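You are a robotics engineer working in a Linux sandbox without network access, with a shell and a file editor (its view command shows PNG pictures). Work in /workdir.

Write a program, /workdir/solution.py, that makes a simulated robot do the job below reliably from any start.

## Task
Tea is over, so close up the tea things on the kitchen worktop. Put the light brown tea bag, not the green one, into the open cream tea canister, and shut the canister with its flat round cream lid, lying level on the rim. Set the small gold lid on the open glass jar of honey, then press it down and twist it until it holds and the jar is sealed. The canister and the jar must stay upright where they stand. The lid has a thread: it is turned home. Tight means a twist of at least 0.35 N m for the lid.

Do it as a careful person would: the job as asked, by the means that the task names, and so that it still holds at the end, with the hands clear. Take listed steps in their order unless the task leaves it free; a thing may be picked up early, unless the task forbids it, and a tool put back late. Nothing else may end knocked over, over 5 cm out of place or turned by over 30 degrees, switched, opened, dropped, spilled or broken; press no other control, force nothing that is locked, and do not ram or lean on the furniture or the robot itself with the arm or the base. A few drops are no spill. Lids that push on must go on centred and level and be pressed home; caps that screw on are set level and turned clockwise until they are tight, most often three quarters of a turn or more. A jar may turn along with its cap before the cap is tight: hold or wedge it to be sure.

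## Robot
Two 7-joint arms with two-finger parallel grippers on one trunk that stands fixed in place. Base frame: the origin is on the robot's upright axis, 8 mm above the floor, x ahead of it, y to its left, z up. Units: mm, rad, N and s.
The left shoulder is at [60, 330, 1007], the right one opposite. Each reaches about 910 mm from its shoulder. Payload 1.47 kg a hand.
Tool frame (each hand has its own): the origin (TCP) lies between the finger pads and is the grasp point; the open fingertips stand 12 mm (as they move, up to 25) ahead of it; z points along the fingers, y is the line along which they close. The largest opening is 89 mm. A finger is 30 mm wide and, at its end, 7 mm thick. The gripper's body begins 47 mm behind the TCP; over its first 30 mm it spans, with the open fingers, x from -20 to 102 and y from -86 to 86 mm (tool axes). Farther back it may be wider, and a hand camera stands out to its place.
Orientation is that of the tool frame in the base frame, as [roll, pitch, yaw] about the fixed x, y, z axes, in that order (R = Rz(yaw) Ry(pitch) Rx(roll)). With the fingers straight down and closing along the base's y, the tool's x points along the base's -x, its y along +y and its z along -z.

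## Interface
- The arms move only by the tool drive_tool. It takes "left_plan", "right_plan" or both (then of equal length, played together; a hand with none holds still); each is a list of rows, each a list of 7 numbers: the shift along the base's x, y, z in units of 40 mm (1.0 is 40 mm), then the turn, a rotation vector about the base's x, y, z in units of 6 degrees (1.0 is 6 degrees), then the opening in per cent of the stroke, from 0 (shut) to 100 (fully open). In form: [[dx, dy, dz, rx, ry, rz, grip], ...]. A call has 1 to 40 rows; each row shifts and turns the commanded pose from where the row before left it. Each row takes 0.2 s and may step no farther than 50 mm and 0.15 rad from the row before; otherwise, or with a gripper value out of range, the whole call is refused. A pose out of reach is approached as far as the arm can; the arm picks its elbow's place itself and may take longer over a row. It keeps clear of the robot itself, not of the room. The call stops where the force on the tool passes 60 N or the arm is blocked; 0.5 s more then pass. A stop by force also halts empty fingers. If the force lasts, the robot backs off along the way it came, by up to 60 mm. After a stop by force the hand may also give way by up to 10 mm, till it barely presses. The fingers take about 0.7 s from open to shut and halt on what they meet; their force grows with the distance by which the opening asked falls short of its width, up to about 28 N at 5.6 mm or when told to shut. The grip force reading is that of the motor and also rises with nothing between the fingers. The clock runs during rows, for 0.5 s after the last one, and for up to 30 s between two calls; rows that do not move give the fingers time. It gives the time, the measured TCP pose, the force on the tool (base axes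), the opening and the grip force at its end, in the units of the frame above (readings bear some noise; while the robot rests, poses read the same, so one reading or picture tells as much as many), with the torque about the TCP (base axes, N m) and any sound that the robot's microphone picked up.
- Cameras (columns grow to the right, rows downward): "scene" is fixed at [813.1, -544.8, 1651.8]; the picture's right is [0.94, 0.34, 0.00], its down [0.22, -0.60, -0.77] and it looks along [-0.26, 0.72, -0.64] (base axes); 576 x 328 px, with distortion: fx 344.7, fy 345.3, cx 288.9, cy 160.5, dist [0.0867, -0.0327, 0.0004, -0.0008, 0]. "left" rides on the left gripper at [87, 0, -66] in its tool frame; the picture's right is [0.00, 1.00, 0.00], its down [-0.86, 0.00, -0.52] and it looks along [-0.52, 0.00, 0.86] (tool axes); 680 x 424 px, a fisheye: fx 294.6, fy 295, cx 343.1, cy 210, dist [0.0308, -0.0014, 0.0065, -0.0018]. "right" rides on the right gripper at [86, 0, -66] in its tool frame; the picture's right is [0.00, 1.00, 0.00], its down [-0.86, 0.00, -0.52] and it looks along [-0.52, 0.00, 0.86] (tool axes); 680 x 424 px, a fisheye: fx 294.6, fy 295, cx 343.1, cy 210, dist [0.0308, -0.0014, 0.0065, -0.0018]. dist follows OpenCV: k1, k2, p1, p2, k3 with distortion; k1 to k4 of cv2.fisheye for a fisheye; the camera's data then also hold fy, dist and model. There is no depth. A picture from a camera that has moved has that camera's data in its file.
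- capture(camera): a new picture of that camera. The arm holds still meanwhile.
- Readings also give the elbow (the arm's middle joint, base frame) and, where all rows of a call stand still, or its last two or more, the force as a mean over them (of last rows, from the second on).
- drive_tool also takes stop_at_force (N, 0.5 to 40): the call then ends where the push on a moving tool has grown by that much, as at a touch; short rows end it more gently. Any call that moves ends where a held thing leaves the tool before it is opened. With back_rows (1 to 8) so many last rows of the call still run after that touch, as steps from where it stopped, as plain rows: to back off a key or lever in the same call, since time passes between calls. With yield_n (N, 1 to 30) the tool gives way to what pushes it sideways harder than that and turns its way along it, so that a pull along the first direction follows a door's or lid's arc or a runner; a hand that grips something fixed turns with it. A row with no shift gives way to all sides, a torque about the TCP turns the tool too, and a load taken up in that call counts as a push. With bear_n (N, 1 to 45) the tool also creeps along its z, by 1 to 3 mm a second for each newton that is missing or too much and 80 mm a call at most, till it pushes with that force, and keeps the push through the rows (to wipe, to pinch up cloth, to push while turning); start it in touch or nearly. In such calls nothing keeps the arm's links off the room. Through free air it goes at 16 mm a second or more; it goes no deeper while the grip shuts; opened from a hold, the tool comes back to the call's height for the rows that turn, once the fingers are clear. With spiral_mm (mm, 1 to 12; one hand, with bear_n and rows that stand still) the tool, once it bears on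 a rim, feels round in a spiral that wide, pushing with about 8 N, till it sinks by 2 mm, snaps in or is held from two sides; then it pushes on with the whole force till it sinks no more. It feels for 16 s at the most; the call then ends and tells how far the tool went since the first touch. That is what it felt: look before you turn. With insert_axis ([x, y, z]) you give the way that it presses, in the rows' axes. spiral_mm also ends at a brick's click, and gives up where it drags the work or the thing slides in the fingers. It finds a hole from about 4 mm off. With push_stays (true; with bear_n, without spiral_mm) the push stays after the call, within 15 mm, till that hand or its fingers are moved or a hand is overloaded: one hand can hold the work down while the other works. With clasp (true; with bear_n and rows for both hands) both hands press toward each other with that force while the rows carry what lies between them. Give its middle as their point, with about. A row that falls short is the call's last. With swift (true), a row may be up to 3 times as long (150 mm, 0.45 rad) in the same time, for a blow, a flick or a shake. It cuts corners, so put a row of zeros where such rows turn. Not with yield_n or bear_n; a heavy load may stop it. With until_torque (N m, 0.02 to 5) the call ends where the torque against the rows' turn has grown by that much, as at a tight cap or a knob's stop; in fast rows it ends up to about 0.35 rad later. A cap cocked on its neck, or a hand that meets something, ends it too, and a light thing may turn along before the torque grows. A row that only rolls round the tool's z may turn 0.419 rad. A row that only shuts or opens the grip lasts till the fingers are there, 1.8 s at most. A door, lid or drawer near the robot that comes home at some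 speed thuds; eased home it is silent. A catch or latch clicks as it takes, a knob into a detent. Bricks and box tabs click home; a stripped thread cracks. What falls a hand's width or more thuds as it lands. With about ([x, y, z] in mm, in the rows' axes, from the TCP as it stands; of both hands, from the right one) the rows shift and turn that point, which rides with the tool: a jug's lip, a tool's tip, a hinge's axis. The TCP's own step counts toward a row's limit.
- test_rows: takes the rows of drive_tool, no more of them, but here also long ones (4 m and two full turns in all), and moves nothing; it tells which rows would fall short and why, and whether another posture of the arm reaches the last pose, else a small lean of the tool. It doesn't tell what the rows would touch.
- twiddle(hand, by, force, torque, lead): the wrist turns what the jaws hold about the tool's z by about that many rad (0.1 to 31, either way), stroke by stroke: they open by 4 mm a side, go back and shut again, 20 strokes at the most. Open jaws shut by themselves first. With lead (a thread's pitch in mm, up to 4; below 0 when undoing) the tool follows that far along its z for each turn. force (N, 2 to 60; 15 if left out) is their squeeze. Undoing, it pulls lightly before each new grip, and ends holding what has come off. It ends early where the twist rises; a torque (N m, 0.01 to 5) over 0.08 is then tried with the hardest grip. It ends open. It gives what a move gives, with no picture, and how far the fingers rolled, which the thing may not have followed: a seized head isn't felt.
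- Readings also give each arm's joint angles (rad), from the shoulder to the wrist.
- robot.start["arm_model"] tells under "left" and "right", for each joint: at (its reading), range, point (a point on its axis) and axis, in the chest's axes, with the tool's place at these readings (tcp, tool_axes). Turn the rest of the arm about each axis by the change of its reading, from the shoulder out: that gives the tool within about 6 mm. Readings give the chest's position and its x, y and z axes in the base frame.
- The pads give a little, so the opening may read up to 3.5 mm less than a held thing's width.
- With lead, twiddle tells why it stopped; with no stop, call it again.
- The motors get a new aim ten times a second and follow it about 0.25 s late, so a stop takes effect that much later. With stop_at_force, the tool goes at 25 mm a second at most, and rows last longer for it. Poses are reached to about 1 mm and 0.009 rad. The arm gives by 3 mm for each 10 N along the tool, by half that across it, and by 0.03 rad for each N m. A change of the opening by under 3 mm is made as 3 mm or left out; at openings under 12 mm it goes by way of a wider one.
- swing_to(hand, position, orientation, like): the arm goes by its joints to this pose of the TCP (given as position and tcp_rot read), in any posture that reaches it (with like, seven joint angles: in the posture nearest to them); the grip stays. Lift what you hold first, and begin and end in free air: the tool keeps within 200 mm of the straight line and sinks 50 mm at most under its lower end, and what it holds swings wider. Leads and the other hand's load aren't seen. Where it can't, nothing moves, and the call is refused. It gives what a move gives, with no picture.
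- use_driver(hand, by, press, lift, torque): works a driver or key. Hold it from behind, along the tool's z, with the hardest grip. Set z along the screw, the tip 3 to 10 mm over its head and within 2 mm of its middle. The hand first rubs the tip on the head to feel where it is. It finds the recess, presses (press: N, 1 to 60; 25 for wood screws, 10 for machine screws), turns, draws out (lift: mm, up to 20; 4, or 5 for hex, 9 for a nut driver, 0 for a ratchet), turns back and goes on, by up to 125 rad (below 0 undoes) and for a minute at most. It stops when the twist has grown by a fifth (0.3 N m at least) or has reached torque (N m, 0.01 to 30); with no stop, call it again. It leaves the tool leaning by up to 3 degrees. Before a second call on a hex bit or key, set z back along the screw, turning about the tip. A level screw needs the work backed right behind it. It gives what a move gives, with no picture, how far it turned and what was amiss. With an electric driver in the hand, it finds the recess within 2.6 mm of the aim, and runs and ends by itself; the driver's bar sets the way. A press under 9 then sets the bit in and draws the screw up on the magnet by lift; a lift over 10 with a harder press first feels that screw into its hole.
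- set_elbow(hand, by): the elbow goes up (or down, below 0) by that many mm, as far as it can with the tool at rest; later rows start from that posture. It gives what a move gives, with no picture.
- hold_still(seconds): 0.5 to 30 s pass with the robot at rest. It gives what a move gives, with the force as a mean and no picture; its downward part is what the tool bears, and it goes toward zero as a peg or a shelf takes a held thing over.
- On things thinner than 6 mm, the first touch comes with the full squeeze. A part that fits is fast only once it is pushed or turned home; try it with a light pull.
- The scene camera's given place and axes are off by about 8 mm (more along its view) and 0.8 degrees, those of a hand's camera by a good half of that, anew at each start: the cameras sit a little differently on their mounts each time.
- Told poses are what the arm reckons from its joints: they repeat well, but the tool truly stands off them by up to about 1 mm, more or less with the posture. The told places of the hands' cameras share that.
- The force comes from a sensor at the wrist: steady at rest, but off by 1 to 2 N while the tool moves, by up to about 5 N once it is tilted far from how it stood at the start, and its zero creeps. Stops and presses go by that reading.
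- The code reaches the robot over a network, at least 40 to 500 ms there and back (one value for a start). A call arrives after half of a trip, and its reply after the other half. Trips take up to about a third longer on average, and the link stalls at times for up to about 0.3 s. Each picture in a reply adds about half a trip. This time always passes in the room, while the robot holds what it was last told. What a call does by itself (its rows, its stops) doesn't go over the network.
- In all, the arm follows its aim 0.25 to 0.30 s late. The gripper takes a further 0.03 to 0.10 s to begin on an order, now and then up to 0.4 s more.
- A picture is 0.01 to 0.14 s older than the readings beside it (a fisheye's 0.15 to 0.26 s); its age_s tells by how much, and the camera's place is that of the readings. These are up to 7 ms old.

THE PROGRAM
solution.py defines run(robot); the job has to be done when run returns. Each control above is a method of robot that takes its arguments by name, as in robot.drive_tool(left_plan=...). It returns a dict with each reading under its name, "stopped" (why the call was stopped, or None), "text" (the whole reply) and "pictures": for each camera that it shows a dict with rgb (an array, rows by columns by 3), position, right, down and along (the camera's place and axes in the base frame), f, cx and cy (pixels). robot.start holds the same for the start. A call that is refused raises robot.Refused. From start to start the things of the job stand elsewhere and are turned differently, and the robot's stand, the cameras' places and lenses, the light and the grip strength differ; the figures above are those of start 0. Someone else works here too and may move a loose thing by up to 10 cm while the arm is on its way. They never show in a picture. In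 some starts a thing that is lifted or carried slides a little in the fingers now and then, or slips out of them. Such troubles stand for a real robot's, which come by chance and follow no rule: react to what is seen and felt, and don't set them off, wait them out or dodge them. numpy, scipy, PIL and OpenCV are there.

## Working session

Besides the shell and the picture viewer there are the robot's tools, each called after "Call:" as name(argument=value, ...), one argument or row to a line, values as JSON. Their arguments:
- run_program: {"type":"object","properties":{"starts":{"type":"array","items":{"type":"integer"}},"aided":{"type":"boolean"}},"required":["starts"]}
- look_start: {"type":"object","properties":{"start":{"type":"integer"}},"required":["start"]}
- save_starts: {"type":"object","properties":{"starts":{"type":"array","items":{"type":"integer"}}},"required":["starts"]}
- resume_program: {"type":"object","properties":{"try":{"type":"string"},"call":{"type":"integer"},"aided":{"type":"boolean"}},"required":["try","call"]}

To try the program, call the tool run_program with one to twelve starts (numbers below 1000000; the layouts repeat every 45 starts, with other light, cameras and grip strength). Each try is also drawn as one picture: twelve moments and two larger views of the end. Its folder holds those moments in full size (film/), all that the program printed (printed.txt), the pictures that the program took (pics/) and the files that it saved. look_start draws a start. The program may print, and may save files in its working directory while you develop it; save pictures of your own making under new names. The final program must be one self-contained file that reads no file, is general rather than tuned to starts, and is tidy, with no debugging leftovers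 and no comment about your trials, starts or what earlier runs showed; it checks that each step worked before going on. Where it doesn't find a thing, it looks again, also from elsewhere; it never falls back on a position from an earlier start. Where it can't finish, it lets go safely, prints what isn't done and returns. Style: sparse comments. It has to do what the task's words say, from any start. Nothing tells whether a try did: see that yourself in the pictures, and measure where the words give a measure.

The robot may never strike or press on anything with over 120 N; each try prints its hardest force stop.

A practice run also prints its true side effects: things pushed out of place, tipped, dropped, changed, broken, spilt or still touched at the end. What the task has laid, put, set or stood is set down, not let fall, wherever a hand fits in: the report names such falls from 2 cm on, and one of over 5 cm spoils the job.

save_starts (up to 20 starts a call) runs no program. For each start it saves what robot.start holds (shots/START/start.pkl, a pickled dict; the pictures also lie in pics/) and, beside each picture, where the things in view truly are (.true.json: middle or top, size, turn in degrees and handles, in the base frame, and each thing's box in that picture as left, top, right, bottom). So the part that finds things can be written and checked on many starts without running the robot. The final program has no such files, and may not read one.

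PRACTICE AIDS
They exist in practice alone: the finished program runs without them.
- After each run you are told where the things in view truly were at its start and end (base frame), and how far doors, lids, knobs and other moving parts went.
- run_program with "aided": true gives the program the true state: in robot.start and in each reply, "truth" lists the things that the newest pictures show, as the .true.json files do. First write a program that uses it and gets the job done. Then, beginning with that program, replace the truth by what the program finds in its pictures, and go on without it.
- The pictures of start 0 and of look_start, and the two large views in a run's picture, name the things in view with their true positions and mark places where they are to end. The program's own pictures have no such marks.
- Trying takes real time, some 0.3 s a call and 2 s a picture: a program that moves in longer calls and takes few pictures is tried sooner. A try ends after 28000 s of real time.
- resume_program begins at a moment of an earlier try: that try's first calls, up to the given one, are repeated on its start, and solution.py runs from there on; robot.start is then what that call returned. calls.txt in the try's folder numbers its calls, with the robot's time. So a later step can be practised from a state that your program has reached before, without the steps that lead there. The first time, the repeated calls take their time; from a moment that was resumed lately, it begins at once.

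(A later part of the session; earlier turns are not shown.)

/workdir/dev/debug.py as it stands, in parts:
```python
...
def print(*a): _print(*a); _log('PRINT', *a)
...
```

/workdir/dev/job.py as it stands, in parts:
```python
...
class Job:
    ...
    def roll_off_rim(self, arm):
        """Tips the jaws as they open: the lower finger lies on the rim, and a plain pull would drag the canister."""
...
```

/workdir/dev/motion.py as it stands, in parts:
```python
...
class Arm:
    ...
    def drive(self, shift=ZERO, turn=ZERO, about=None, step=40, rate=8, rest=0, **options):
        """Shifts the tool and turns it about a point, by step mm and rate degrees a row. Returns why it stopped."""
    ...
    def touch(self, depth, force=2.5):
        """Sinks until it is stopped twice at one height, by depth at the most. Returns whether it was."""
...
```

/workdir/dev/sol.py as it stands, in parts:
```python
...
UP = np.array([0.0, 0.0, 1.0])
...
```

```bash
cd /workdir/dev; cat vision.py; cat debug.py; cat build.sh
```

```text
"""Closes up the tea things: tea bag into the canister, cream lid on, gold lid screwed onto the honey jar.

Lengths are in mm and angles in degrees. A thing's foot is the middle of its underside.
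"""
from contextlib import suppress
from itertools import combinations, cycle, product

import cv2
import numpy as np
from scipy.spatial.distance import cdist
from scipy.spatial.transform import Rotation

UP = np.array([0.0, 0.0, 1.0])
FLAT = np.array([1.0, 1.0, 0.0])
ZERO = np.zeros(3)


class Trouble(Exception):
    """A step did not work."""


def unit(v):
    return v / np.linalg.norm(v, axis=-1, keepdims=True)


def apart(a, b):
    return np.linalg.norm((a - b) * FLAT, axis=-1)


def spin(degrees, axis=UP):
    return Rotation.from_rotvec(degrees * np.asarray(axis, float), degrees=True).as_matrix()


def ahead(heading):
    return spin(heading)[:, 0]


def fingertip(opening):
    """How far the fingertips stand ahead of the TCP."""
    return np.sqrt(55 ** 2 - (opening / 2 - 9) ** 2) - 30.44


BAG, CANISTER, LID, JAR, CAP = "tea bag", "canister", "cream lid", "honey jar", "gold lid"
SIZE = {BAG: (32, 7), CANISTER: (50, 135), LID: (50, 26), JAR: (34, 113), CAP: (29, 15)}  # radius, height
RING = np.array([ahead(a) for a in range(0, 360, 5)])
SIDES = np.repeat(RING[::18], 15, axis=0)
SQUARE = 22.3 * SIDES + np.tile(np.linspace(-19, 19, 15), 4)[:, None] * np.cross(UP, SIDES)

# Outline, its outward normals, its height over the foot, and 1 if brighter inside, -1 if darker, 0 if either.
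EDGES = {
    BAG: [(SQUARE, SIDES, 5, 0)],
    CANISTER: [(48.3 * RING, RING, 135, 1), (45.5 * RING, RING, 135, -1)],
    LID: [(49.5 * RING, RING, 21, 1)],
    JAR: [(29.2 * RING, RING, 96.5, 1), (24.7 * RING, RING, 96.5, -1)],
    CAP: [(28.6 * RING, RING, 15, 1)],
}
CORNERS = {LID: [(46, 26), (49.7, 22), (49.8, 11.3)], CAP: [(27, 15), (28.7, 13), (29, 0)]}  # radius, height
LEAST_SCORE = {BAG: 0.45, CANISTER: 0.36, LID: 0.55, JAR: 0.33, CAP: 0.55}
LEAST_SHARE = {BAG: 0.7, CANISTER: 0.36, LID: 0.55, JAR: 0.42, CAP: 0.62}

# Silhouette edges of a finger, from the middle of its pad's front edge.
FINGER_EDGES = [
    ((16, 2.5, -1.4), (16, 5.9, -1.4)),
    ((16, 6.86, -2), (16, 6.86, -11)),
    ((-12, 0, -0.24), (11, 0, -0.24)),
    ((-14.5, 0, -28), (-14.5, 0, -2)),
    ((8.1, 13.75, -12), (8.1, 13.75, -29)),
]


# ---------------------------------------------------------------- seeing

class View:
    """A hand camera's picture. mount corrects the camera's told pose: a shift and a turn in its own axes."""

    def __init__(self, picture, tcp, tool, opening, mount=None):
        self.lens, self.tcp, self.tool, self.opening = picture, tcp, tool, opening
        self.rgb = cv2.GaussianBlur(np.float32(picture["rgb"]), (0, 0), 0.6)
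        self.eye = np.array(picture["position"], float)
        self.axes = np.array([picture[k] for k in ("right", "down", "along")], float).T
        self.free = np.zeros(self.rgb.shape[:2], np.float32)
        cv2.circle(self.free[3:-50], (int(picture["cx"]), int(picture["cy"])), int(1.1 * picture["f"]), 1, -1)
        if mount is not None:
            self.eye, self.axes = self.eye + self.axes @ mount[:3], self.axes @ spin(1, mount[3:])
            self.hide_fingers()
        room = np.log(self.rgb[::4, ::4][self.free[::4, ::4] > 0] + 30)
        warmth = room[:, 0] - room[:, 2]
        self.wood = np.median(room[warmth >= np.percentile(warmth, 80)], axis=0)

    def hide_fingers(self):
        plate = [(-1, 1), (8, 1), (15, -12), (15, -40), (-1, -40)]
        knuckle = [(5, -36), (45, -55), (45, -70), (-10, -70)]
        for side, part in product((1, -1), (plate, knuckle)):
            corners = [(x, side * (self.opening / 2 + y), fingertip(self.opening) + z)
                       for x in (-16, 16) for y, z in part]
            pixels = self.project(self.tcp + corners @ self.tool.T)
            cv2.fillConvexPoly(self.free, cv2.convexHull(np.int32(pixels)), 0)

    def project(self, points):
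        q = (points - self.eye) @ self.axes
        r = np.hypot(q[..., 0], q[..., 1]) + 1e-9
        t = np.minimum(np.arctan2(r, q[..., 2]), 1.5)
        s = t * np.polyval([*self.lens["dist"][3::-1], 1], t * t) / r
        return q[..., :2] * s[..., None] * (self.lens["f"], self.lens["fy"]) + (self.lens["cx"], self.lens["cy"])

    def sample(self, pixels):
        """The colours at a 2D array of pixels, and which of them show the room."""
        pixels = np.float32(pixels)
        return (cv2.remap(self.rgb, pixels, None, cv2.INTER_LINEAR),
                cv2.remap(self.free, pixels, None, cv2.INTER_NEAREST))

    def rectify(self, grid):
        rgb, free = self.sample(self.project(grid))
        return np.log(rgb + 30), free

    def tint(self, centre, reach):
        """A patch's log colour against the worktop's wood, its unevenness and the share of it in view."""
        image, free = self.rectify(plane(centre, reach, reach / 6))
        patch = image[free == free.max()]
        return np.median(patch, axis=0) - self.wood, patch[:, 1].std(), free.mean()


def plane(centre, reach, cell):
    steps = np.arange(-reach, reach + 0.1, cell)
    return centre + np.stack(np.meshgrid(steps, steps, 0), -1)[:, :, 0]


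def fit(views, trace, start, spread, reaches=(5, 3, 2)):
    """Fits the numbers from which trace(numbers, view) gives edges (points, tangents, signs) to the pictures.

    Returns them with each picture's share of edge points that lie on an edge.
    """
    numbers = np.array(start, float)
    for reach in reaches:
        marks = [nearest_edges(view, *trace(numbers, view), reach) for view in views]

        def misses(x):
            return np.array([((view.project(trace(x, view)[0]) - goals) * normals).sum(1)
                             for view, (goals, normals, _, _) in zip(views, marks)])

        strength, seen = (np.array([mark[i] for mark in marks]) for i in (2, 3))
        for _ in range(4):
            miss = misses(numbers)
            trust = strength / np.hypot(1, 4 * miss / reach)
            slopes = [((misses(numbers + d) - miss) * trust).ravel() / 1e-3 for d in 1e-3 * np.eye(len(numbers))]
            numbers -= np.linalg.lstsq(np.vstack([np.transpose(slopes), np.diag(1 / np.array(spread))]),
                                       np.r_[(miss * trust).ravel(), (numbers - start) / spread], rcond=None)[0]
    return numbers, (strength * (np.abs(misses(numbers)) < 1.3)).sum(1) / np.maximum(seen.sum(1), 24)


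def nearest_edges(view, points, tangents, signs, reach):
    """For each edge point: the picture's edge across from it, the normal, that edge's strength, whether in view."""
    offsets = np.arange(-reach - 1, reach + 1.01, 0.1)
    pixels = view.project(points)
    normals = unit(view.project(points + 0.1 * tangents) - pixels + 1e-9)[:, ::-1] * (-1, 1)
    rgb, free = view.sample(pixels[:, None] + normals[:, None] * offsets[:, None])
    drop = -np.gradient(cv2.GaussianBlur(rgb, (31, 1), 5), 0.1, axis=1)
    edge = np.where(signs[:, None], signs[:, None] * drop[..., 1], np.sqrt((drop ** 2).mean(2))).clip(0)
    edge *= (edge >= np.roll(edge, 1, 1)) & (edge > np.roll(edge, -1, 1)) & (np.abs(offsets) <= reach)
    best = (edge * np.exp(-(offsets / reach) ** 2)).argmax(1)
    seen = free.min(1)
    return pixels + normals * offsets[best, None], normals, seen * (edge[range(len(best)), best] / 4).clip(0, 1), seen


def calibrate(shots):
    """Finds how the camera sits on its mount from the outlines of the fingers."""
    views = [View(*shot) for shot in shots]
    tcp = np.mean([(v.tcp - v.eye) @ v.axes for v in views], axis=0)
    tool = np.mean([v.axes.T @ v.tool for v in views], axis=0)
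    finger = np.vstack([np.linspace(a, b, 9) for a, b in FINGER_EDGES])
    along = np.repeat([unit(np.subtract(a, b)) for a, b in FINGER_EDGES], 9, axis=0)

    def trace(mount, view):
        points = finger + (0, view.opening / 2, fingertip(view.opening))
        points, tangents = np.vstack([points, points * (1, -1, 1)]), np.vstack([along, along * (-1, 1, -1)])
        to_room = spin(1, mount[3:]) @ view.axes.T
        return view.eye + (tcp + points @ tool.T - mount[:3]) @ to_room, tangents @ tool.T @ to_room, -np.ones(90)

    shifts, contrast = np.array(list(product(range(-12, 13), range(-12, 13), range(-24, 25, 2))), float), 0
    for view in views:
        points, tangents, signs = trace(np.zeros(6), view)
        normals = nearest_edges(view, points, tangents, signs, 1)[1]
        pixels = view.project(points - (shifts @ view.axes.T)[:, None])
        outside, inside = (view.sample(pixels + d * normals)[0].sum(2) + 30 for d in (2, -2))
        contrast += np.log(outside / inside).clip(-0.7, 0.7).mean(1)
    mount, shares = fit(views, trace, [*shifts[contrast.argmax()], 0, 0, 0], [9, 9, 9, 0.7, 0.7, 0.7], (4, 2, 1.5))
    if shares.mean() < 0.5:
        raise Trouble("a hand camera does not show its fingers")
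    return mount


def worktop_height(pairs):
    """The height of the plane on which pairs of pictures agree best."""
    def agreement(height):
        total = 0
        for pair in pairs:
            grid = plane(pair[0].eye * FLAT + (150, 0, height), 330, 3)
            (a, free_a), (b, free_b) = (view.rectify(grid) for view in pair)
            a, b = (np.tanh(30 * (cv2.GaussianBlur(i, (0, 0), 1) - cv2.GaussianBlur(i, (0, 0), 3))) for i in (a, b))
            total += ((a * b).sum(2) * free_a * free_b).sum()
        return total

    rough = max(range(760, 1060, 8), key=agreement)
    return max(range(rough - 6, rough + 7, 2), key=agreement)


def edge_field(view, grid):
    """Edge directions on a plane, as complex numbers with and without the sense of the edge, and what is in view."""
    image, free = view.rectify(grid)
    image = cv2.GaussianBlur(image, (0, 0), 0.7)
    slope = (cv2.Sobel(image, -1, 1, 0) + 1j * cv2.Sobel(image, -1, 0, 1)) / 8
    signed, unsigned = slope[..., 1], (slope ** 2).mean(2)
    return free * signed / (np.abs(signed) + 0.015), free * unsigned / (np.abs(unsigned) + 0.015 ** 2), free


def along_outline(field, outline, weights):
    """For each cell, the weighted mean of a field over an outline (in cells) around it."""
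    half = int(np.abs(outline).max()) + 2
    kernel = np.zeros((2 * half + 1,) * 2, np.complex64)
    np.add.at(kernel, tuple(np.rint(outline[:, 1::-1]).astype(int).T + half), weights / len(outline))
    return sum(cv2.filter2D(np.float32(part(field)), -1, part(kernel).copy(), borderType=cv2.BORDER_CONSTANT)
               for part in (np.real, np.imag))


def candidates(views, name, centre, reach, cell=2.0):
    """Yields the likeliest places (score, foot, yaw) of a thing that stands at the centre's height."""
    grid = plane(centre, reach + SIZE[name][0], cell)
    yaws = np.arange(0, 90, 7.5) if name == BAG else [0]
    total, weight = np.zeros((2, len(yaws), *grid.shape[:2]))
    for view, (outline, normals, height, sign) in product(views, EDGES[name]):
        signed, unsigned, free = edge_field(view, grid + height * UP)
        steep = unit(view.eye - grid)[..., 2] ** 4
        for i, yaw in enumerate(yaws):
            cells, outward = outline @ spin(yaw).T / cell, normals @ spin(yaw).T @ (1, 1j, 0)
            score, seen = along_outline(unsigned, cells, outward ** 2), along_outline(free, cells, 1)
            if sign:
                score = (score + along_outline(signed, cells, -sign * outward)) / 2
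            total[i] += steep * seen * score
            weight[i] += steep * seen * np.maximum(seen, 0.8) + 0.02 / len(views)
    scores = total / weight
    for _ in range(12):
        i, row, column = np.unravel_index(scores.argmax(), scores.shape)
        if scores[i, row, column] < LEAST_SCORE[name]:
            return
        yield scores[i, row, column], grid[row, column], yaws[i]
        scores[:, apart(grid, grid[row, column]) < 15] = -1


def lid_edges(name, foot, axes, eye):
    """The outline of a lid's chamfered disc as seen from eye."""
    local, (radius, height) = (eye - foot) @ axes, CORNERS[name][1]
    corner = np.digitize(np.degrees(np.arctan2(RING @ local - radius, local[2] - height)), (-45, 0))
    radius, height = np.array(CORNERS[name])[corner].T
    return foot + (radius[:, None] * RING + height[:, None] * UP) @ axes.T, np.cross(UP, RING) @ axes.T


def edges(name, foot, axes, view):
    if name in CORNERS:  # the gold lid mirrors the hand, so it may be darker than what lies around it
        return *lid_edges(name, foot, axes, view.eye), np.full(len(RING), int(name == LID))
    parts = [(foot + (outline + height * UP) @ axes.T, np.cross(UP, normals) @ axes.T, np.full(len(outline), sign))
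             for outline, normals, height, sign in EDGES[name]]
    return [np.concatenate(p) for p in zip(*parts)]


def refine(views, name, foot, yaw, play=3.0):
    """Foot, yaw and edge shares of an upright thing; play is how freely its height may change."""
    x, shares = fit(views, lambda x, view: edges(name, x[:3], spin(x[3]), view),
                    [*foot, yaw], [10, 10, play, 10 if name == BAG else 0.01])
    return x[:3], x[3], shares


def colour_fits(view, name, foot):
    height, reach = {BAG: (6, 12), CANISTER: (134, 26), LID: (26, 26), JAR: (58, 15), CAP: (15, 15)}[name]
    (red, green, blue), uneven, seen = view.tint(foot + height * UP, reach)
    return seen > 0.7 and {BAG: green > 0.15 and blue - green > 0.15 and 0.008 < uneven < 0.06,
                           CANISTER: green > -0.45 and blue - green > 0,
                           LID: green > 0.25 and blue - green > 0.15 and uneven < 0.06,
                           JAR: green < 0.1 and red - green > -0.22,
                           CAP: green > 0.08 and blue - green < 0.6 and uneven < 0.12}[name]


def stands_out(view, foot, yaw):
    """Whether a square differs from its surroundings on most of its sides."""
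    borders = np.array([SQUARE - 4 * SIDES, SQUARE + 4 * SIDES]) @ spin(yaw).T
    (inside, outside), _ = view.rectify(foot + 5 * UP + borders)
    return np.percentile(np.linalg.norm(inside - outside, axis=1), 30) > 0.08


def detect(views, name, centre, reach):
    """All that has a thing's shape and colour near centre: (quality, foot, yaw), the best first."""
    found = []
    for score, foot, yaw in candidates(views, name, centre, reach):
        top = foot + SIZE[name][1] * UP
        steep = sorted(views, key=lambda view: -unit(view.eye - foot)[2] * view.tint(top, 20)[2])[:3]
        if any(colour_fits(view, name, foot) for view in steep[:2]):
            foot, yaw, shares = refine(steep, name, foot, yaw, 3 if len(steep) > 1 else 0.3)
            if shares.max() > LEAST_SHARE[name] and (name != BAG or stands_out(steep[shares.argmax()], foot, yaw)):
                found.append((score * shares.max(), foot, yaw))
    return sorted(found, key=lambda item: -item[0])


def fit_tilted(views, name, foot, axes, about, spread):
    """Foot, axes and edge share of a thing that may have shifted and tilted (in its own axes) about a point."""
    def pose(x):
        turn = spin(1, axes[:, :2] @ x[3:])
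        return about + turn @ (foot - about) + axes @ x[:3], turn @ axes

    x, shares = fit(views, lambda x, view: edges(name, *pose(x), view), np.zeros(5), spread, (8, 5, 3, 2))
    return *pose(x), shares.mean()


def floor_hue(view, foot):
    """How red and dark the inside of the canister is, place by place."""
    grid = plane(foot + 6 * UP, 44, 1)
    hue = view.rectify(grid)[0] @ np.float32([1, -1.3, 0])
    return cv2.GaussianBlur(hue, (0, 0), 2.5)[apart(grid, foot) < 38.9]


# ======== development hooks
import pickle, sys, traceback
np.set_printoptions(precision=1, suppress=True, linewidth=220)
_N = {BAG: 'breakfast tea bag', CANISTER: 'tea canister', LID: 'tea canister lid', JAR: 'clover honey jar', CAP: 'lid'}
_T, _L, _S = {}, [], []
def _log(*a): _L.append(' '.join(str(x) for x in a))
def _true(name):
    t = _T.get(_N[name])
    return np.array(t['centre']) - SIZE[name][1] / 2 * UP if t else np.full(3, np.nan)
def _where(): return '<'.join(f'{f.name}' for f in traceback.extract_stack()[::-1] if f.name[0] not in '_<' and f.filename == traceback.extract_stack()[-1].filename)[:48]
_drive, _run, _note, _still, _refine, _tilted, _chk = Arm.drive, run, Job.note, Job.still_there, refine, fit_tilted, Job.check_hold
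def _d(self, *a, **k):
    p = self.tcp; r = _drive(self, *a, **k)
    _log(self.side[0], _where(), 'p', self.tcp, 'd', self.tcp - p, 'F', self.force, 'Tz %.2f' % self.torque[2], 'op', self.opening, 'G', self.squeeze, 'q', self.q, r[28:70]); return r
_read = Arm.read
def _r(self, reply): _read(self, reply); self.squeeze = reply[self.side + '_gripper_force']; self.q = np.array(reply[self.side + '_joint angles'])
def _shot(self):
    r = self.robot.capture(camera=self.side)
    for t in r.get('truth', []): _T[t['name']] = t
    c = dict(r['pictures'][self.side]); c.pop('rgb')
    _S.append(dict(tag=_where(), side=self.side, p=self.tcp, R=self.tool, opening=self.opening, cam=c, truth=dict(_T), mount=self.mount, foot=dict(_J[0].foot)))
    _log('SHOT', len(_S) - 1, *[f"{n}:{_T[_N[n]]['centre']}/{_T[_N[n]]['yaw']}/{_T[_N[n]]['tilt']}" for n in _N if _N[n] in _T])
    return r['pictures'][self.side], self.tcp, self.tool, self.opening
def _n(self, views, name, *a):
    r = _note(self, views, name, *a); _log('NOTE', name, r, self.foot.get(name), 'err', self.foot[name] - _true(name) if r else ''); return r
def _ref(*a):
    r = _refine(*a); _last[:] = r[2]; return r
def _til(*a):
    r = _tilted(*a); _last.append(r[2]); return r
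def _s(self, name, view):
    r = _still(self, name, view); _log('STILL', name, r, ['%.2f' % s for s in _last], 'err', self.foot[name] - _true(name)); return r
def _c(self, arm, name, view):
    _last.clear(); h = self.held; _chk(self, arm, name, view); r = self.held; ax = arm.tool @ r[1]
    _log('HELD', name, r[0], 'from', h[0], 'share %.2f' % max(_last), 'tilt %.1f' % np.degrees(np.arcsin(-ax[2, 0])), _T.get(_N[name], {}).get('tilt'), 'err', (arm.tcp + arm.tool @ r[0] + SIZE[name][1] / 2 * (ax[:, 2] - UP) - _true(name)) @ facing(arm.tool))
def _wrap(name, show):
    f = getattr(Job, name)
    def g(self, *a):
        r = f(self, *a); _log('CALL', name, show(self, a, r)); return r
    setattr(Job, name, g)
_wrap('feel_lid', lambda s, a, r: np.array(r[0]))
_wrap('plan_hold', lambda s, a, r: r and (r[0] - s.foot[JAR], np.array(r[2]), a[0].side))
_wrap('look_into_canister', lambda s, a, r: s.empty_hue is not None and '%.3f' % np.ptp(np.percentile(r - s.empty_hue, (20, 92))))
_wrap('release', lambda s, a, r: [(a[0].tcp - s.over(a[0], v, 0, 0, 0)[0]) @ facing(a[0].tool) for v in (JAR,) if apart(a[0].tcp, s.foot[v]) < 50])
for _k in 'tea_bag_is_in cream_lid_is_on cream_lid_is_home gold_lid_is_on jar_is_sealed'.split(): _wrap(_k, lambda s, a, r: r)
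_wrap('make_stroke', lambda s, a, r: '%.0f:%.0f' % (s.turned, 100 * r))
_wrap('wring', lambda s, a, r: '%s:%.0f' % (a[2], 100 * r))
_wrap('sight_jar', lambda s, a, r: (r - _true(JAR), _last))
_init, _J, _last = Job.__init__, [], []
def _in(self, robot): _init(self, robot); _J[:] = [self]
Arm.drive, Arm.read, Arm.shot, Job.note, Job.still_there, refine, fit_tilted, Job.check_hold, Job.__init__ = _d, _r, _shot, _n, _s, _ref, _til, _c, _in
_print = print
def print(*a): _print(*a); _log('PRINT', *a)
def run(robot):
    try:
        _run(robot)
    except Exception:
        print(traceback.format_exc()[-900:])
    finally:
        open('log.txt', 'w').write('\n'.join(_L)); pickle.dump(_S, open('meta.pkl', 'wb'))
    for a in _J[0].arms:
      with suppress(Exception):
        a.move(a.shoulder + [400, 0, 250], attitude(0, 30)); a.move(a.shoulder + [280, 0, 250], attitude(0, -15))
cd /workdir/dev; if [ "$1" = final ]; then cat vision.py motion.py job.py > ../solution.py; else cat vision.py motion.py job.py debug.py $1 > ../solution.py; fi; cat vision.py motion.py job.py > sol.py; python3 -c "import sol"
cd /workdir; python3 -c "import solution" && echo built
```

```bash
cd /workdir/dev; sed -n 303,364p job.py; cat x10.py; ls /workdir/runs/088_start3377 /workdir/runs/088_start3377/pics; cat /workdir/runs/088_start3377/printed.txt; sed -n 68,112p /workdir/runs/088_start3377/calls.txt | cut -c1-220
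```

```text
            views = self.views_of(self.arm_for(vessel), seat, back)
            if any(self.note(views, name, seat, reach) for reach in (24, 130)):
                if apart(self.foot[name], seat) < 24:
                    return True
                self.foot[vessel] = self.foot[name] * FLAT + self.foot[vessel] * UP
        return False

    def fingertips_on(self, arm, point):
        heading, lean = arm.heading(point), self.least_lean(arm, point + 30 * ahead(arm.heading(point)), 25)
        return pinch_pose(point + 2 * ahead(heading), heading, lean, 0)

    def push_down(self, arm, tcp, tool, force=0):
        """Touches or presses with shut fingers at a pose. Returns how far above it they first touched."""
        arm.move(tcp + 16 * UP, tool)
        free = arm.force
        if not arm.touch(26, 3):
            raise Trouble("the fingers found no lid")
        height = arm.tcp[2] - tcp[2]
        if force:
            arm.drive(rest=19, bear_n=force, insert_axis=[0, 0, -1])
            arm.unload(free)
        arm.move(tcp + 16 * UP, tool)
        return height

    # ---- tea bag

    def put_in_tea_bag(self):
        arm = self.arm_for(BAG, CANISTER)
        if self.empty_hue is None:
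            self.empty_hue = self.look_into_canister()
        self.pick(arm, BAG, 62, 38, lambda: self.yaw[BAG] + np.arange(-270, 181, 90), range(30, 61, 5))
        tilt = lean_of(arm.tool) - self.least_lean(arm, self.foot[CANISTER] + 135 * UP, 30)
        self.bring(arm, BAG, CANISTER, 0, 35, tilt)
        for height in range(-22, 30, 2):
            tcp, tool = self.over(arm, CANISTER, 0, height, tilt)
            if gap_to_tube(hand_spheres(tcp, tool, 49), self.foot[CANISTER], 49, 135, 44) > 5:
                break
        above = self.over(arm, CANISTER, 0, 30, tilt)
        arm.move(*above)
        arm.drive(tcp - arm.tcp, step=3, stop_at_force=3)
        self.release(arm, 49)
        arm.move(*above, step=8)
        arm.jaws(70)

    def look_into_canister(self):
        self.find(self.arm_for(BAG, CANISTER), CANISTER)
        return floor_hue(self.views[CANISTER][-1], self.foot[CANISTER])

    def tea_bag_is_in(self):
        """Whether the canister's floor shows a square, or a new patch of colour as from a bag that leans."""
        if self.empty_hue is None:
            return False
        patch = np.ptp(np.percentile(self.look_into_canister() - self.empty_hue, (20, 92)))
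        floor = self.foot[CANISTER] + 3 * UP
        squares = candidates(self.views[CANISTER][-1:], BAG, floor, 20, 1.5)
        if patch > 0.08 or any(score > 0.62 and apart(foot, floor) < 22 for score, foot, _ in squares):
            del self.foot[BAG]
        return BAG not in self.foot

    # ---- cream lid

    def lay_on_cream_lid(self):

def _run(robot):
    job = Job(robot); arm = job.arms[0]
    arm.mount = [e for e in pickle.load(open('/workdir/runs/073_start415/meta.pkl', 'rb')) if e['side'] == 'left'][-1]['mount']
    arm.shot(); c0 = _true(CANISTER); axes = spin(arm.heading(c0)); job.foot = {CANISTER: c0, LID: _true(LID)}; job.level = c0[2]
    job.high_side = -axes[:, 0]; job.views[CANISTER] = []; job.yaw[CANISTER] = 0
    print(job.accomplish(job.press_cream_lid, job.cream_lid_is_home))
/workdir/runs/088_start3377:
calls.txt
film
film.png
pics
printed.txt
solution.py

/workdir/runs/088_start3377/pics:
000_left.json
000_left.png
000_right.json
000_right.png
000_scene.json
000_scene.png
004_left.json
004_left.png
006_left.json
006_left.png
008_left.json
008_left.png
012_right.json
012_right.png
014_right.json
014_right.png
016_right.json
016_right.png
020_left.json
020_left.png
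022_left.json
022_left.png
025_left.json
025_left.png
027_left.json
027_left.png
030_left.json
030_left.png
037_left.json
037_left.png
049_left.json
049_left.png
059_left.json
059_left.png
061_left.json
061_left.png
063_left.json
063_left.png
066_left.json
066_left.png
070_left.json
070_left.png
077_left.json
077_left.png
086_left.json
086_left.png
089_left.json
089_left.png
099_left.json
099_left.png
101_left.json
101_left.png
103_left.json
103_left.png
105_left.json
105_left.png
108_left.json
108_left.png
110_left.json
110_left.png
112_left.json
112_left.png
114_left.json
114_left.png
117_left.json
117_left.png
119_left.json
119_left.png
121_left.json
121_left.png
131_left.json
131_left.png
133_left.json
133_left.png
135_left.json
135_left.png
137_left.json
137_left.png
140_left.json
140_left.png
142_left.json
142_left.png
144_left.json
144_left.png
146_left.json
146_left.png
148_left.json
148_left.png
150_left.json
150_left.png
154_right.json
154_right.png
156_left.json
156_left.png
159_right.json
159_right.png
165_left.json
165_left.png
171_right.json
171_right.png
176_left.json
176_left.png
182_right.json
182_right.png
188_left.json
188_left.png
193_right.json
193_right.png
199_left.json
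199_left.png
219_left.json
219_left.png
221_left.json
221_left.png
223_left.json
223_left.png
225_left.json
225_left.png
227_left.json
227_left.png
229_left.json
229_left.png
231_left.json
231_left.png
233_left.json
233_left.png
236_left.json
236_left.png
238_left.json
238_left.png
241_right.json
241_right.png
243_left.json
243_left.png
246_right.json
246_right.png
252_left.json
252_left.png
257_right.json
257_right.png
263_left.json
263_left.png
268_right.json
268_right.png
274_left.json
274_left.png
279_right.json
279_right.png
285_left.json
285_left.png
290_left.json
290_left.png
292_left.json
292_left.png
294_left.json
294_left.png
296_left.json
296_left.png
298_left.json
298_left.png
301_left.json
301_left.png
303_left.json
303_left.png
305_left.json
305_left.png
307_left.json
307_left.png
309_left.json
309_left.png
312_right.json
312_right.png
314_left.json
314_left.png
317_right.json
317_right.png
323_left.json
323_left.png
328_right.json
328_right.png
333_left.json
333_left.png
339_right.json
339_right.png
344_left.json
344_left.png
349_right.json
349_right.png
355_left.json
355_left.png
360_left.json
360_left.png
362_left.json
362_left.png
364_left.json
364_left.png
366_left.json
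366_left.png
368_left.json
368_left.png
371_left.json
371_left.png
373_left.json
373_left.png
375_left.json
375_left.png
377_left.json
377_left.png
379_left.json
379_left.png
382_right.json
382_right.png
384_left.json
384_left.png
387_right.json
387_right.png
392_left.json
392_left.png
398_right.json
398_right.png
403_left.json
403_left.png
408_right.json
408_right.png
414_left.json
414_left.png
419_right.json
419_right.png
424_left.json
424_left.png
430_left.json
430_left.png
432_left.json
432_left.png
434_left.json
434_left.png
436_left.json
436_left.png
438_left.json
438_left.png
440_left.json
440_left.png
442_left.json
442_left.png
444_left.json
444_left.png
446_left.json
446_left.png
448_left.json
448_left.png
451_right.json
451_right.png
453_left.json
453_left.png
456_right.json
456_right.png
462_left.json
462_left.png
467_right.json
467_right.png
472_left.json
472_left.png
477_right.json
477_right.png
483_left.json
483_left.png
488_right.json
488_right.png
493_left.json
493_left.png
499_left.json
499_left.png
501_left.json
501_left.png
503_left.json
503_left.png
505_left.json
505_left.png
507_left.json
507_left.png
509_left.json
509_left.png
Trouble: cannot find the canister
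Trouble: cannot find the cream lid
Trouble: cannot find the cream lid
Trouble: cannot find the cream lid
Trouble: cannot find the cream lid
Trouble: cannot find the cream lid
Not done: lay the cream lid on the canister; press the cream lid home; set the gold lid on the honey jar; screw the gold lid tight
68 91.1 s drive_tool
69 95.1 s drive_tool
70 97.9 s drive_tool
71 98.0 s capture
72 101.1 s drive_tool
73 101.1 s capture
74 102.7 s drive_tool
75 103.9 s drive_tool
76 106.6 s drive_tool
77 108.4 s drive_tool
78 110.8 s drive_tool
79 112.2 s drive_tool
80 113.4 s drive_tool
81 113.4 s capture
82 115.1 s drive_tool
83 115.2 s capture
84 116.5 s drive_tool
85 116.6 s capture
86 118.0 s drive_tool
87 118.2 s capture
88 119.4 s drive_tool
89 119.5 s capture
90 121.8 s drive_tool
91 121.9 s capture
92 123.9 s drive_tool
93 123.9 s capture
94 125.2 s drive_tool
95 125.2 s capture
96 126.5 s drive_tool
97 126.5 s capture
98 128.1 s drive_tool
99 128.2 s capture
100 129.4 s drive_tool
101 129.4 s capture
102 133.1 s drive_tool
103 135.6 s drive_tool
104 136.7 s drive_tool
105 137.7 s drive_tool
106 140.9 s drive_tool
107 143.4 s swing_to
108 145.9 s drive_tool
109 146.0 s capture
110 147.2 s drive_tool
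111 147.2 s capture
112 148.5 s drive_tool
```

```bash
cd /workdir/runs/088_start3377/pics; python3 -c "
from PIL import Image, ImageDraw
n=['063','066','070','077','086','089','099','101','103','105','108','131']
W,H=510,318
m=Image.new('RGB',(W*3,H*4))
for i,k in enumerate(n):
    im=Image.open(k+'_left.png').convert('RGB').resize((W,H)); ImageDraw.Draw(im).text((5,5),k,fill='red'); m.paste(im,(i%3*W,i//3*H))
m.save('/workdir/dev/m3377.png')"
```

```text
(no output)
```

View /workdir/dev/m3377.png

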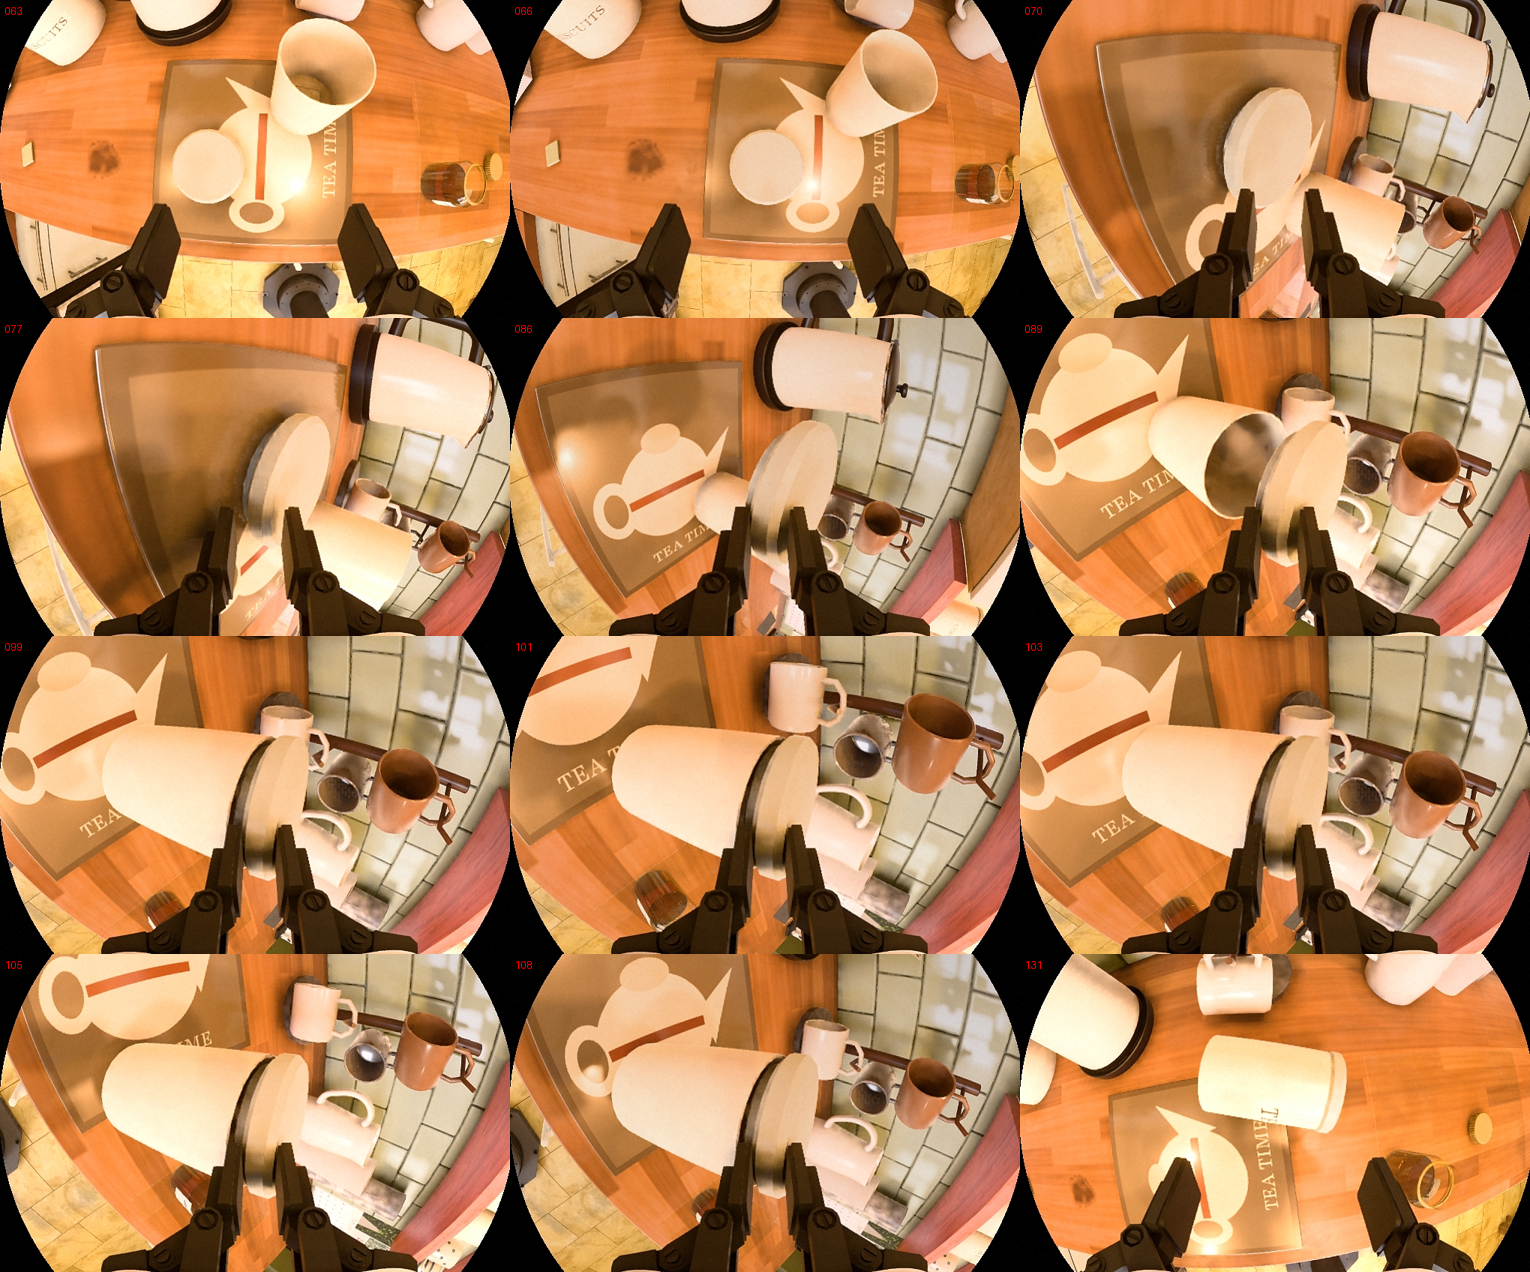

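```bash
cd /workdir/dev; sh build.sh; cat s.sh l.sh
```

```text
built
python3 /workdir/dev/summ.py $1 | sed -E 's/plan [^|]*\| //g; s/Done. The gold lid took a twist of//; s/Trouble: //g; s/hue \S+ \| //; s/ \| /|/g'
# l.sh run from to
python3 /workdir/dev/lg.py $1 . 2>/dev/null | awk -v a=$2 -v b=$3 '$1>=a && $1<=b' | sed -E 's/ Tz \S+//; s/: the force on.*/T/; s/<(lay|set)_on\w+//; /SHOT [0-9]+ ?$/d' | if [ "$4" = p ]; then sed -E 's/ d \[[^]]*\]//'; else sed -E 's/ p \[[^]]*\]//'; fi | cut -c1-160
```

Call:
run_program(
  starts=[3377,2118],
  aided=true,
)

```text
start 3377: the program ran to its end; ended at 587 s after 374 calls; force stops 0; side effects: none; picture: runs/089_start3377/film.png
truly, at the start (base frame, mm): breakfast tea bag middle [670.0, 241.0, 921.0], turned 3.0 degrees; tea canister middle [799.0, 268.0, 985.0], turned 3.0 degrees; tea canister lid middle [692.0, 393.0, 931.0], turned 3.0 degrees; clover honey jar middle [697.0, 22.0, 974.0], turned -70.0 degrees
truly, at the end (base frame, mm): tea canister middle [804.0, 268.0, 985.0], turned 2.0 degrees; tea canister lid middle [804.0, 268.0, 1058.0], turned -8.0 degrees; clover honey jar middle [691.0, 24.0, 974.0], turned -70.0 degrees
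truly, parts that move: kettle lid turns from 0 (shut) to 82 (open) degrees: -0 at the start, -0 to -0 on the way, -0 at the end; cutlery unit right drawer slides from 0 (shut) to 417 (open) mm: 0 at the start, 0 to 0 on the way, 0 at the end; cutlery unit left drawer slides from 0 (shut) to 417 (open) mm: 0 at the start, 0 to 0 on the way, 0 at the end
Done. The gold lid took a twist of 0.53 N m.

start 2118: the program ran to its end; ended at 576 s after 286 calls; force stops 0; side effects: none; picture: runs/089_start2118/film.png
truly, at the start (base frame, mm): breakfast tea bag middle [701.0, 197.0, 917.0], turned -1.0 degrees; tea canister middle [831.0, 215.0, 981.0], turned -1.0 degrees; tea canister lid middle [733.0, 347.0, 927.0], turned -1.0 degrees; clover honey jar middle [649.0, -53.0, 970.0], turned 82.0 degrees
truly, at the end (base frame, mm): tea canister middle [839.0, 214.0, 981.0], turned -1.0 degrees; tea canister lid middle [839.0, 214.0, 1054.0], turned -11.0 degrees; clover honey jar middle [648.0, -52.0, 970.0], turned 81.0 degrees
truly, parts that move: kettle lid turns from 0 (shut) to 82 (open) degrees: -0 at the start, -0 to -0 on the way, -0 at the end; cutlery unit right drawer slides from 0 (shut) to 417 (open) mm: 0 at the start, 0 to 0 on the way, 0 at the end; cutlery unit left drawer slides from 0 (shut) to 417 (open) mm: 0 at the start, 0 to 0 on the way, 0 at the end
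Done. The gold lid took a twist of 0.80 N m.
```

```bash
cd /workdir/dev; sh s.sh 089; cat > x11.py <<'E'

def _run(robot):
    job = Job(robot); arm = job.arms[0]; arm.grip = 0
    def show(tag):
        r = robot.capture(camera='left')
        t = {x['name']: x for x in r['truth']}
        print(tag, 'p', arm.tcp, 'F', np.round(arm.force, 2).tolist(), 'T', np.round(arm.torque, 3).tolist(), 'op', arm.opening, [(t[n]['centre'], t[n]['tilt']) for n in ('tea canister', 'tea canister lid') if n in t])
    print(robot.start['text'][:900])
    arm.drive(rest=3); show('0')
    for i in range(4):
        arm.drive(3 * UP, step=1, rest=3); show(i + 1)
    arm.touch(25, 2); arm.drive(rest=3); show('down')
    job.taken_from[arm] = None
    job.roll_off_rim(arm); arm.drive(rest=3); show('off')
E
sh build.sh x11.py; grep -n "does not" /workdir/runs/088_start2118/printed.txt; cat /workdir/runs/088_start2118/printed.txt; awk '{print $1,$2,substr($4,1,2)}' /workdir/runs/088_start2118/calls.txt | tr '\n' ';' | cut -c1-4500
```

```text
2118: [36]S!bag|lid T rel(1,0,78)t3 can(3,0)|[0.1 0.1 0.2]|cap T rel(0,0,56)t0 y293 jar(-1,1)-1|s271:80|cap T rel(0,0,53)t0 y22 jar(-1,1)-1|[1.5 1.7 1.6]|[323] 0.80 N m.|END lid(0,0,73)t0 can(8,-1)
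3377: [70]S!lid|lid T rel(2,0,77)t3 can(2,0)|[1.1 1.3 1.5]|cap T rel(0,0,56)t0 y91 jar(-2,-1)1|s234:23|s254:42|s268:53|cap T rel(0,0,53)t0 y189 jar(-5,1)0|[1.1 1.3 1.2]|[420] 0.53 N m.|END lid(0,0,73)t0 can(5,0)
built
1:Trouble: the left arm does not reach
2:Trouble: the left arm does not reach
3:Trouble: the left arm does not reach
4:Trouble: the left arm does not reach
Trouble: the left arm does not reach
Trouble: the left arm does not reach
Trouble: the left arm does not reach
Trouble: the left arm does not reach
Done. The gold lid took a twist of 0.64 N m.
1 4.3 sw;2 5.7 dr;3 6.1 ca;4 8.6 dr;5 9.0 ca;6 11.0 dr;7 11.4 ca;8 15.3 sw;9 16.7 dr;10 17.1 ca;11 19.7 dr;12 20.1 ca;13 22.1 dr;14 22.5 ca;15 31.5 sw;16 33.7 dr;17 34.1 ca;18 35.8 dr;19 36.2 ca;20 38.7 dr;21 39.1 ca;22 40.9 dr;23 41.3 ca;24 43.2 dr;25 45.1 dr;26 45.5 ca;27 47.7 dr;28 49.5 dr;29 50.0 ca;30 51.7 dr;31 52.1 ca;32 54.2 dr;33 56.2 dr;34 56.6 ca;35 59.3 dr;36 60.7 dr;37 62.1 dr;38 63.4 dr;39 64.8 dr;40 65.2 ca;41 67.7 dr;42 69.1 dr;43 71.0 dr;44 71.5 ca;45 73.3 dr;46 73.7 ca;47 75.8 dr;48 77.7 dr;49 78.1 ca;50 80.9 dr;51 82.3 dr;52 83.6 dr;53 85.0 dr;54 86.4 dr;55 86.8 ca;56 89.2 dr;57 90.5 dr;58 92.3 dr;59 92.7 ca;60 94.5 dr;61 94.9 ca;62 97.1 dr;63 99.1 dr;64 99.5 ca;65 102.3 dr;66 103.7 dr;67 105.1 dr;68 106.5 dr;69 107.9 dr;70 110.0 dr;71 111.4 dr;72 114.0 dr;73 117.1 sw;74 118.7 dr;75 119.1 ca;76 121.7 dr;77 122.1 ca;78 124.9 dr;79 125.3 ca;80 127.1 dr;81 127.5 ca;82 129.6 dr;83 132.4 dr;84 132.8 ca;85 135.6 dr;86 137.0 dr;87 138.3 dr;88 139.8 dr;89 141.2 dr;90 141.6 ca;91 144.7 dr;92 146.1 dr;93 147.9 dr;94 148.3 ca;95 150.1 dr;96 150.5 ca;97 152.6 dr;98 154.8 dr;99 155.2 ca;100 157.4 dr;101 159.2 dr;102 159.6 ca;103 161.4 dr;104 161.8 ca;105 163.8 dr;106 166.6 dr;107 167.0 ca;108 169.8 dr;109 171.1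 dr;110 172.5 dr;111 173.8 dr;112 175.2 dr;113 178.2 dr;114 179.5 dr;115 182.1 dr;116 184.3 sw;117 185.9 dr;118 186.3 ca;119 188.2 dr;120 188.7 ca;121 191.5 dr;122 191.9 ca;123 193.9 dr;124 194.3 ca;125 196.4 dr;126 198.3 dr;127 198.8 ca;128 201.6 dr;129 202.9 dr;130 204.3 dr;131 205.7 dr;132 207.0 dr;133 209.2 dr;134 210.5 dr;135 213.1 dr;136 216.2 sw;137 218.5 dr;138 218.9 ca;139 220.8 dr;140 221.2 ca;141 224.2 dr;142 224.7 ca;143 226.4 dr;144 226.8 ca;145 229.0 dr;146 230.9 dr;147 231.3 ca;148 234.1 dr;149 235.5 dr;150 236.8 dr;151 238.2 dr;152 239.6 dr;153 241.9 dr;154 243.3 dr;155 245.9 dr;156 249.0 sw;157 251.3 dr;158 251.8 ca;159 253.6 dr;160 254.0 ca;161 256.8 dr;162 257.2 ca;163 259.0 dr;164 259.4 ca;165 261.3 dr;166 261.7 ca;167 263.5 dr;168 263.9 ca;169 266.5 dr;170 266.9 ca;171 268.7 dr;172 269.1 ca;173 271.4 dr;174 273.6 dr;175 274.0 ca;176 276.8 dr;177 278.2 dr;178 278.6 ca;179 281.5 dr;180 283.3 dr;181 284.4 dr;182 286.4 dr;183 288.4 dr;184 291.3 dr;185 293.9 dr;186 295.3 dr;187 295.7 ca;188 297.3 dr;189 301.3 dr;190 303.0 dr;191 305.5 dr;192 307.2 dr;193 308.6 dr;194 310.5 dr;195 310.9 ca;196 312.7 dr;197 313.1 ca;198 315.3 dr;199 315.7 ca;200 317.5 dr;201 317.9 ca;202 321.7 dr;203 323.6 dr;204 324.1 ca;205 326.8 dr;206 328.2 dr;207 328.6 ca;208 332.1 dr;209 333.8 dr;210 336.1 dr;211 337.9 dr;212 342.2 dr;213 345.4 dr;214 345.8 ca;215 349.3 dr;216 349.8 ca;217 352.0 dr;218 353.6 dr;219 354.9 dr;220 358.1 dr;221 360.2 dr;222 363.0 dr;223 365.4 dr;224 367.2 dr;225 368.8 dr;226 370.4 dr;227 372.0 dr;228 373.5 dr;229 375.1 dr;230 376.7 dr;231 378.4 dr;232 380.4 dr;233 382.6 dr;234 386.1 dr;235 386.6 ca;236 388.3 dr;237 388.7 ca;238 391.1 dr;239 392.9 dr;240 394.2 dr;241 399.5 dr;242 401.6 dr;243 407.1 dr;244 409.1 dr;245 410.4 dr;246 412.0 dr;247 413.4 dr;248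 414.7 dr;249 416.9 dr;250 423.6 dr;251 425.7 dr;252 427.2 dr;253 429.6 dr;254 436.0 dr;255 438.1 dr;256 439.4 dr;257 440.9 dr;258 447.4 dr;259 449.7 dr;260 451.0 dr;261 452.4 dr;262 456.3 dr;263 459.3 sw;264 460.8 dr;265 461.3 ca;266 463.9 dr;267 464.3 ca;268 467.1 dr;269 467.6 ca;270 469.3 dr;271 469.7 ca;272 471.8 dr;273 473.7 dr;274 474.1 ca;275 476.9 dr;276 478.3 dr;277 479.7 dr;278 480.1 ca;279 484.2 dr;280 486.1 dr;281 487.2 dr;282 489.0 dr;283 491.0 dr;284 493.9 dr;285 497.5 dr;286 499.3 dr;287 499.7 ca;288 502.2 dr;289 503.8 dr;290 505.1 dr;291 506.4 dr;292 511.7 dr;293 513.9 dr;294 515.1 dr;295 517.2 dr;296 520.8 dr;297 524.3 dr;298 526.9 dr;299 528.6 dr;300 530.6 dr;301 532.2 dr;302 534.7 dr;303 535.1 ca;304 537.0 dr;305 537.5 ca;306 543.1 dr;307 546.4 sw;308 548.2 dr;309 550.8 dr;310 553.5 sw;311 556.1 dr;312 558.0 dr;313 558.5 ca;314 562.2 dr;315 564.2 dr;316 565.5 dr;317 566.0 ca;318 568.6 dr;319 569.9 dr;320 571.7 dr;321 573.4 dr;322 575.0 dr;323 578.4 dr;324 581.7 dr;325 583.3 dr;326 585.1 dr;327 586.8 dr;328 588.2 dr;329 590.6 dr;330 591.9 dr;331 593.7 dr;332 595.5 dr;333 598.9 dr;334 602.2 dr;335 603.8 dr;336 605.4 dr;337 607.1 dr;338 608.5 dr;339 609.9 dr;340 612.3 dr;341 613.6 dr;342 615.0 dr;343 616.4 dr;344 618.4 dr;345 620.1 dr;346 621.7 dr;347 625.2 dr;348 628.6 dr;349 630.2 dr;350 631.7 dr;351 633.5 dr;352 634.9 dr;353 637.2 dr;354 638.6 dr;355 640.0 dr;356 641.7 dr;357 643.5 dr;358 645.0 dr;359 648.4 dr;360 651.8 
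```

Call:
resume_program(
  try="088_start3377",
  call=78,
  aided=true,
)

```text
start 3377: the simulator could not run this start; take another
```

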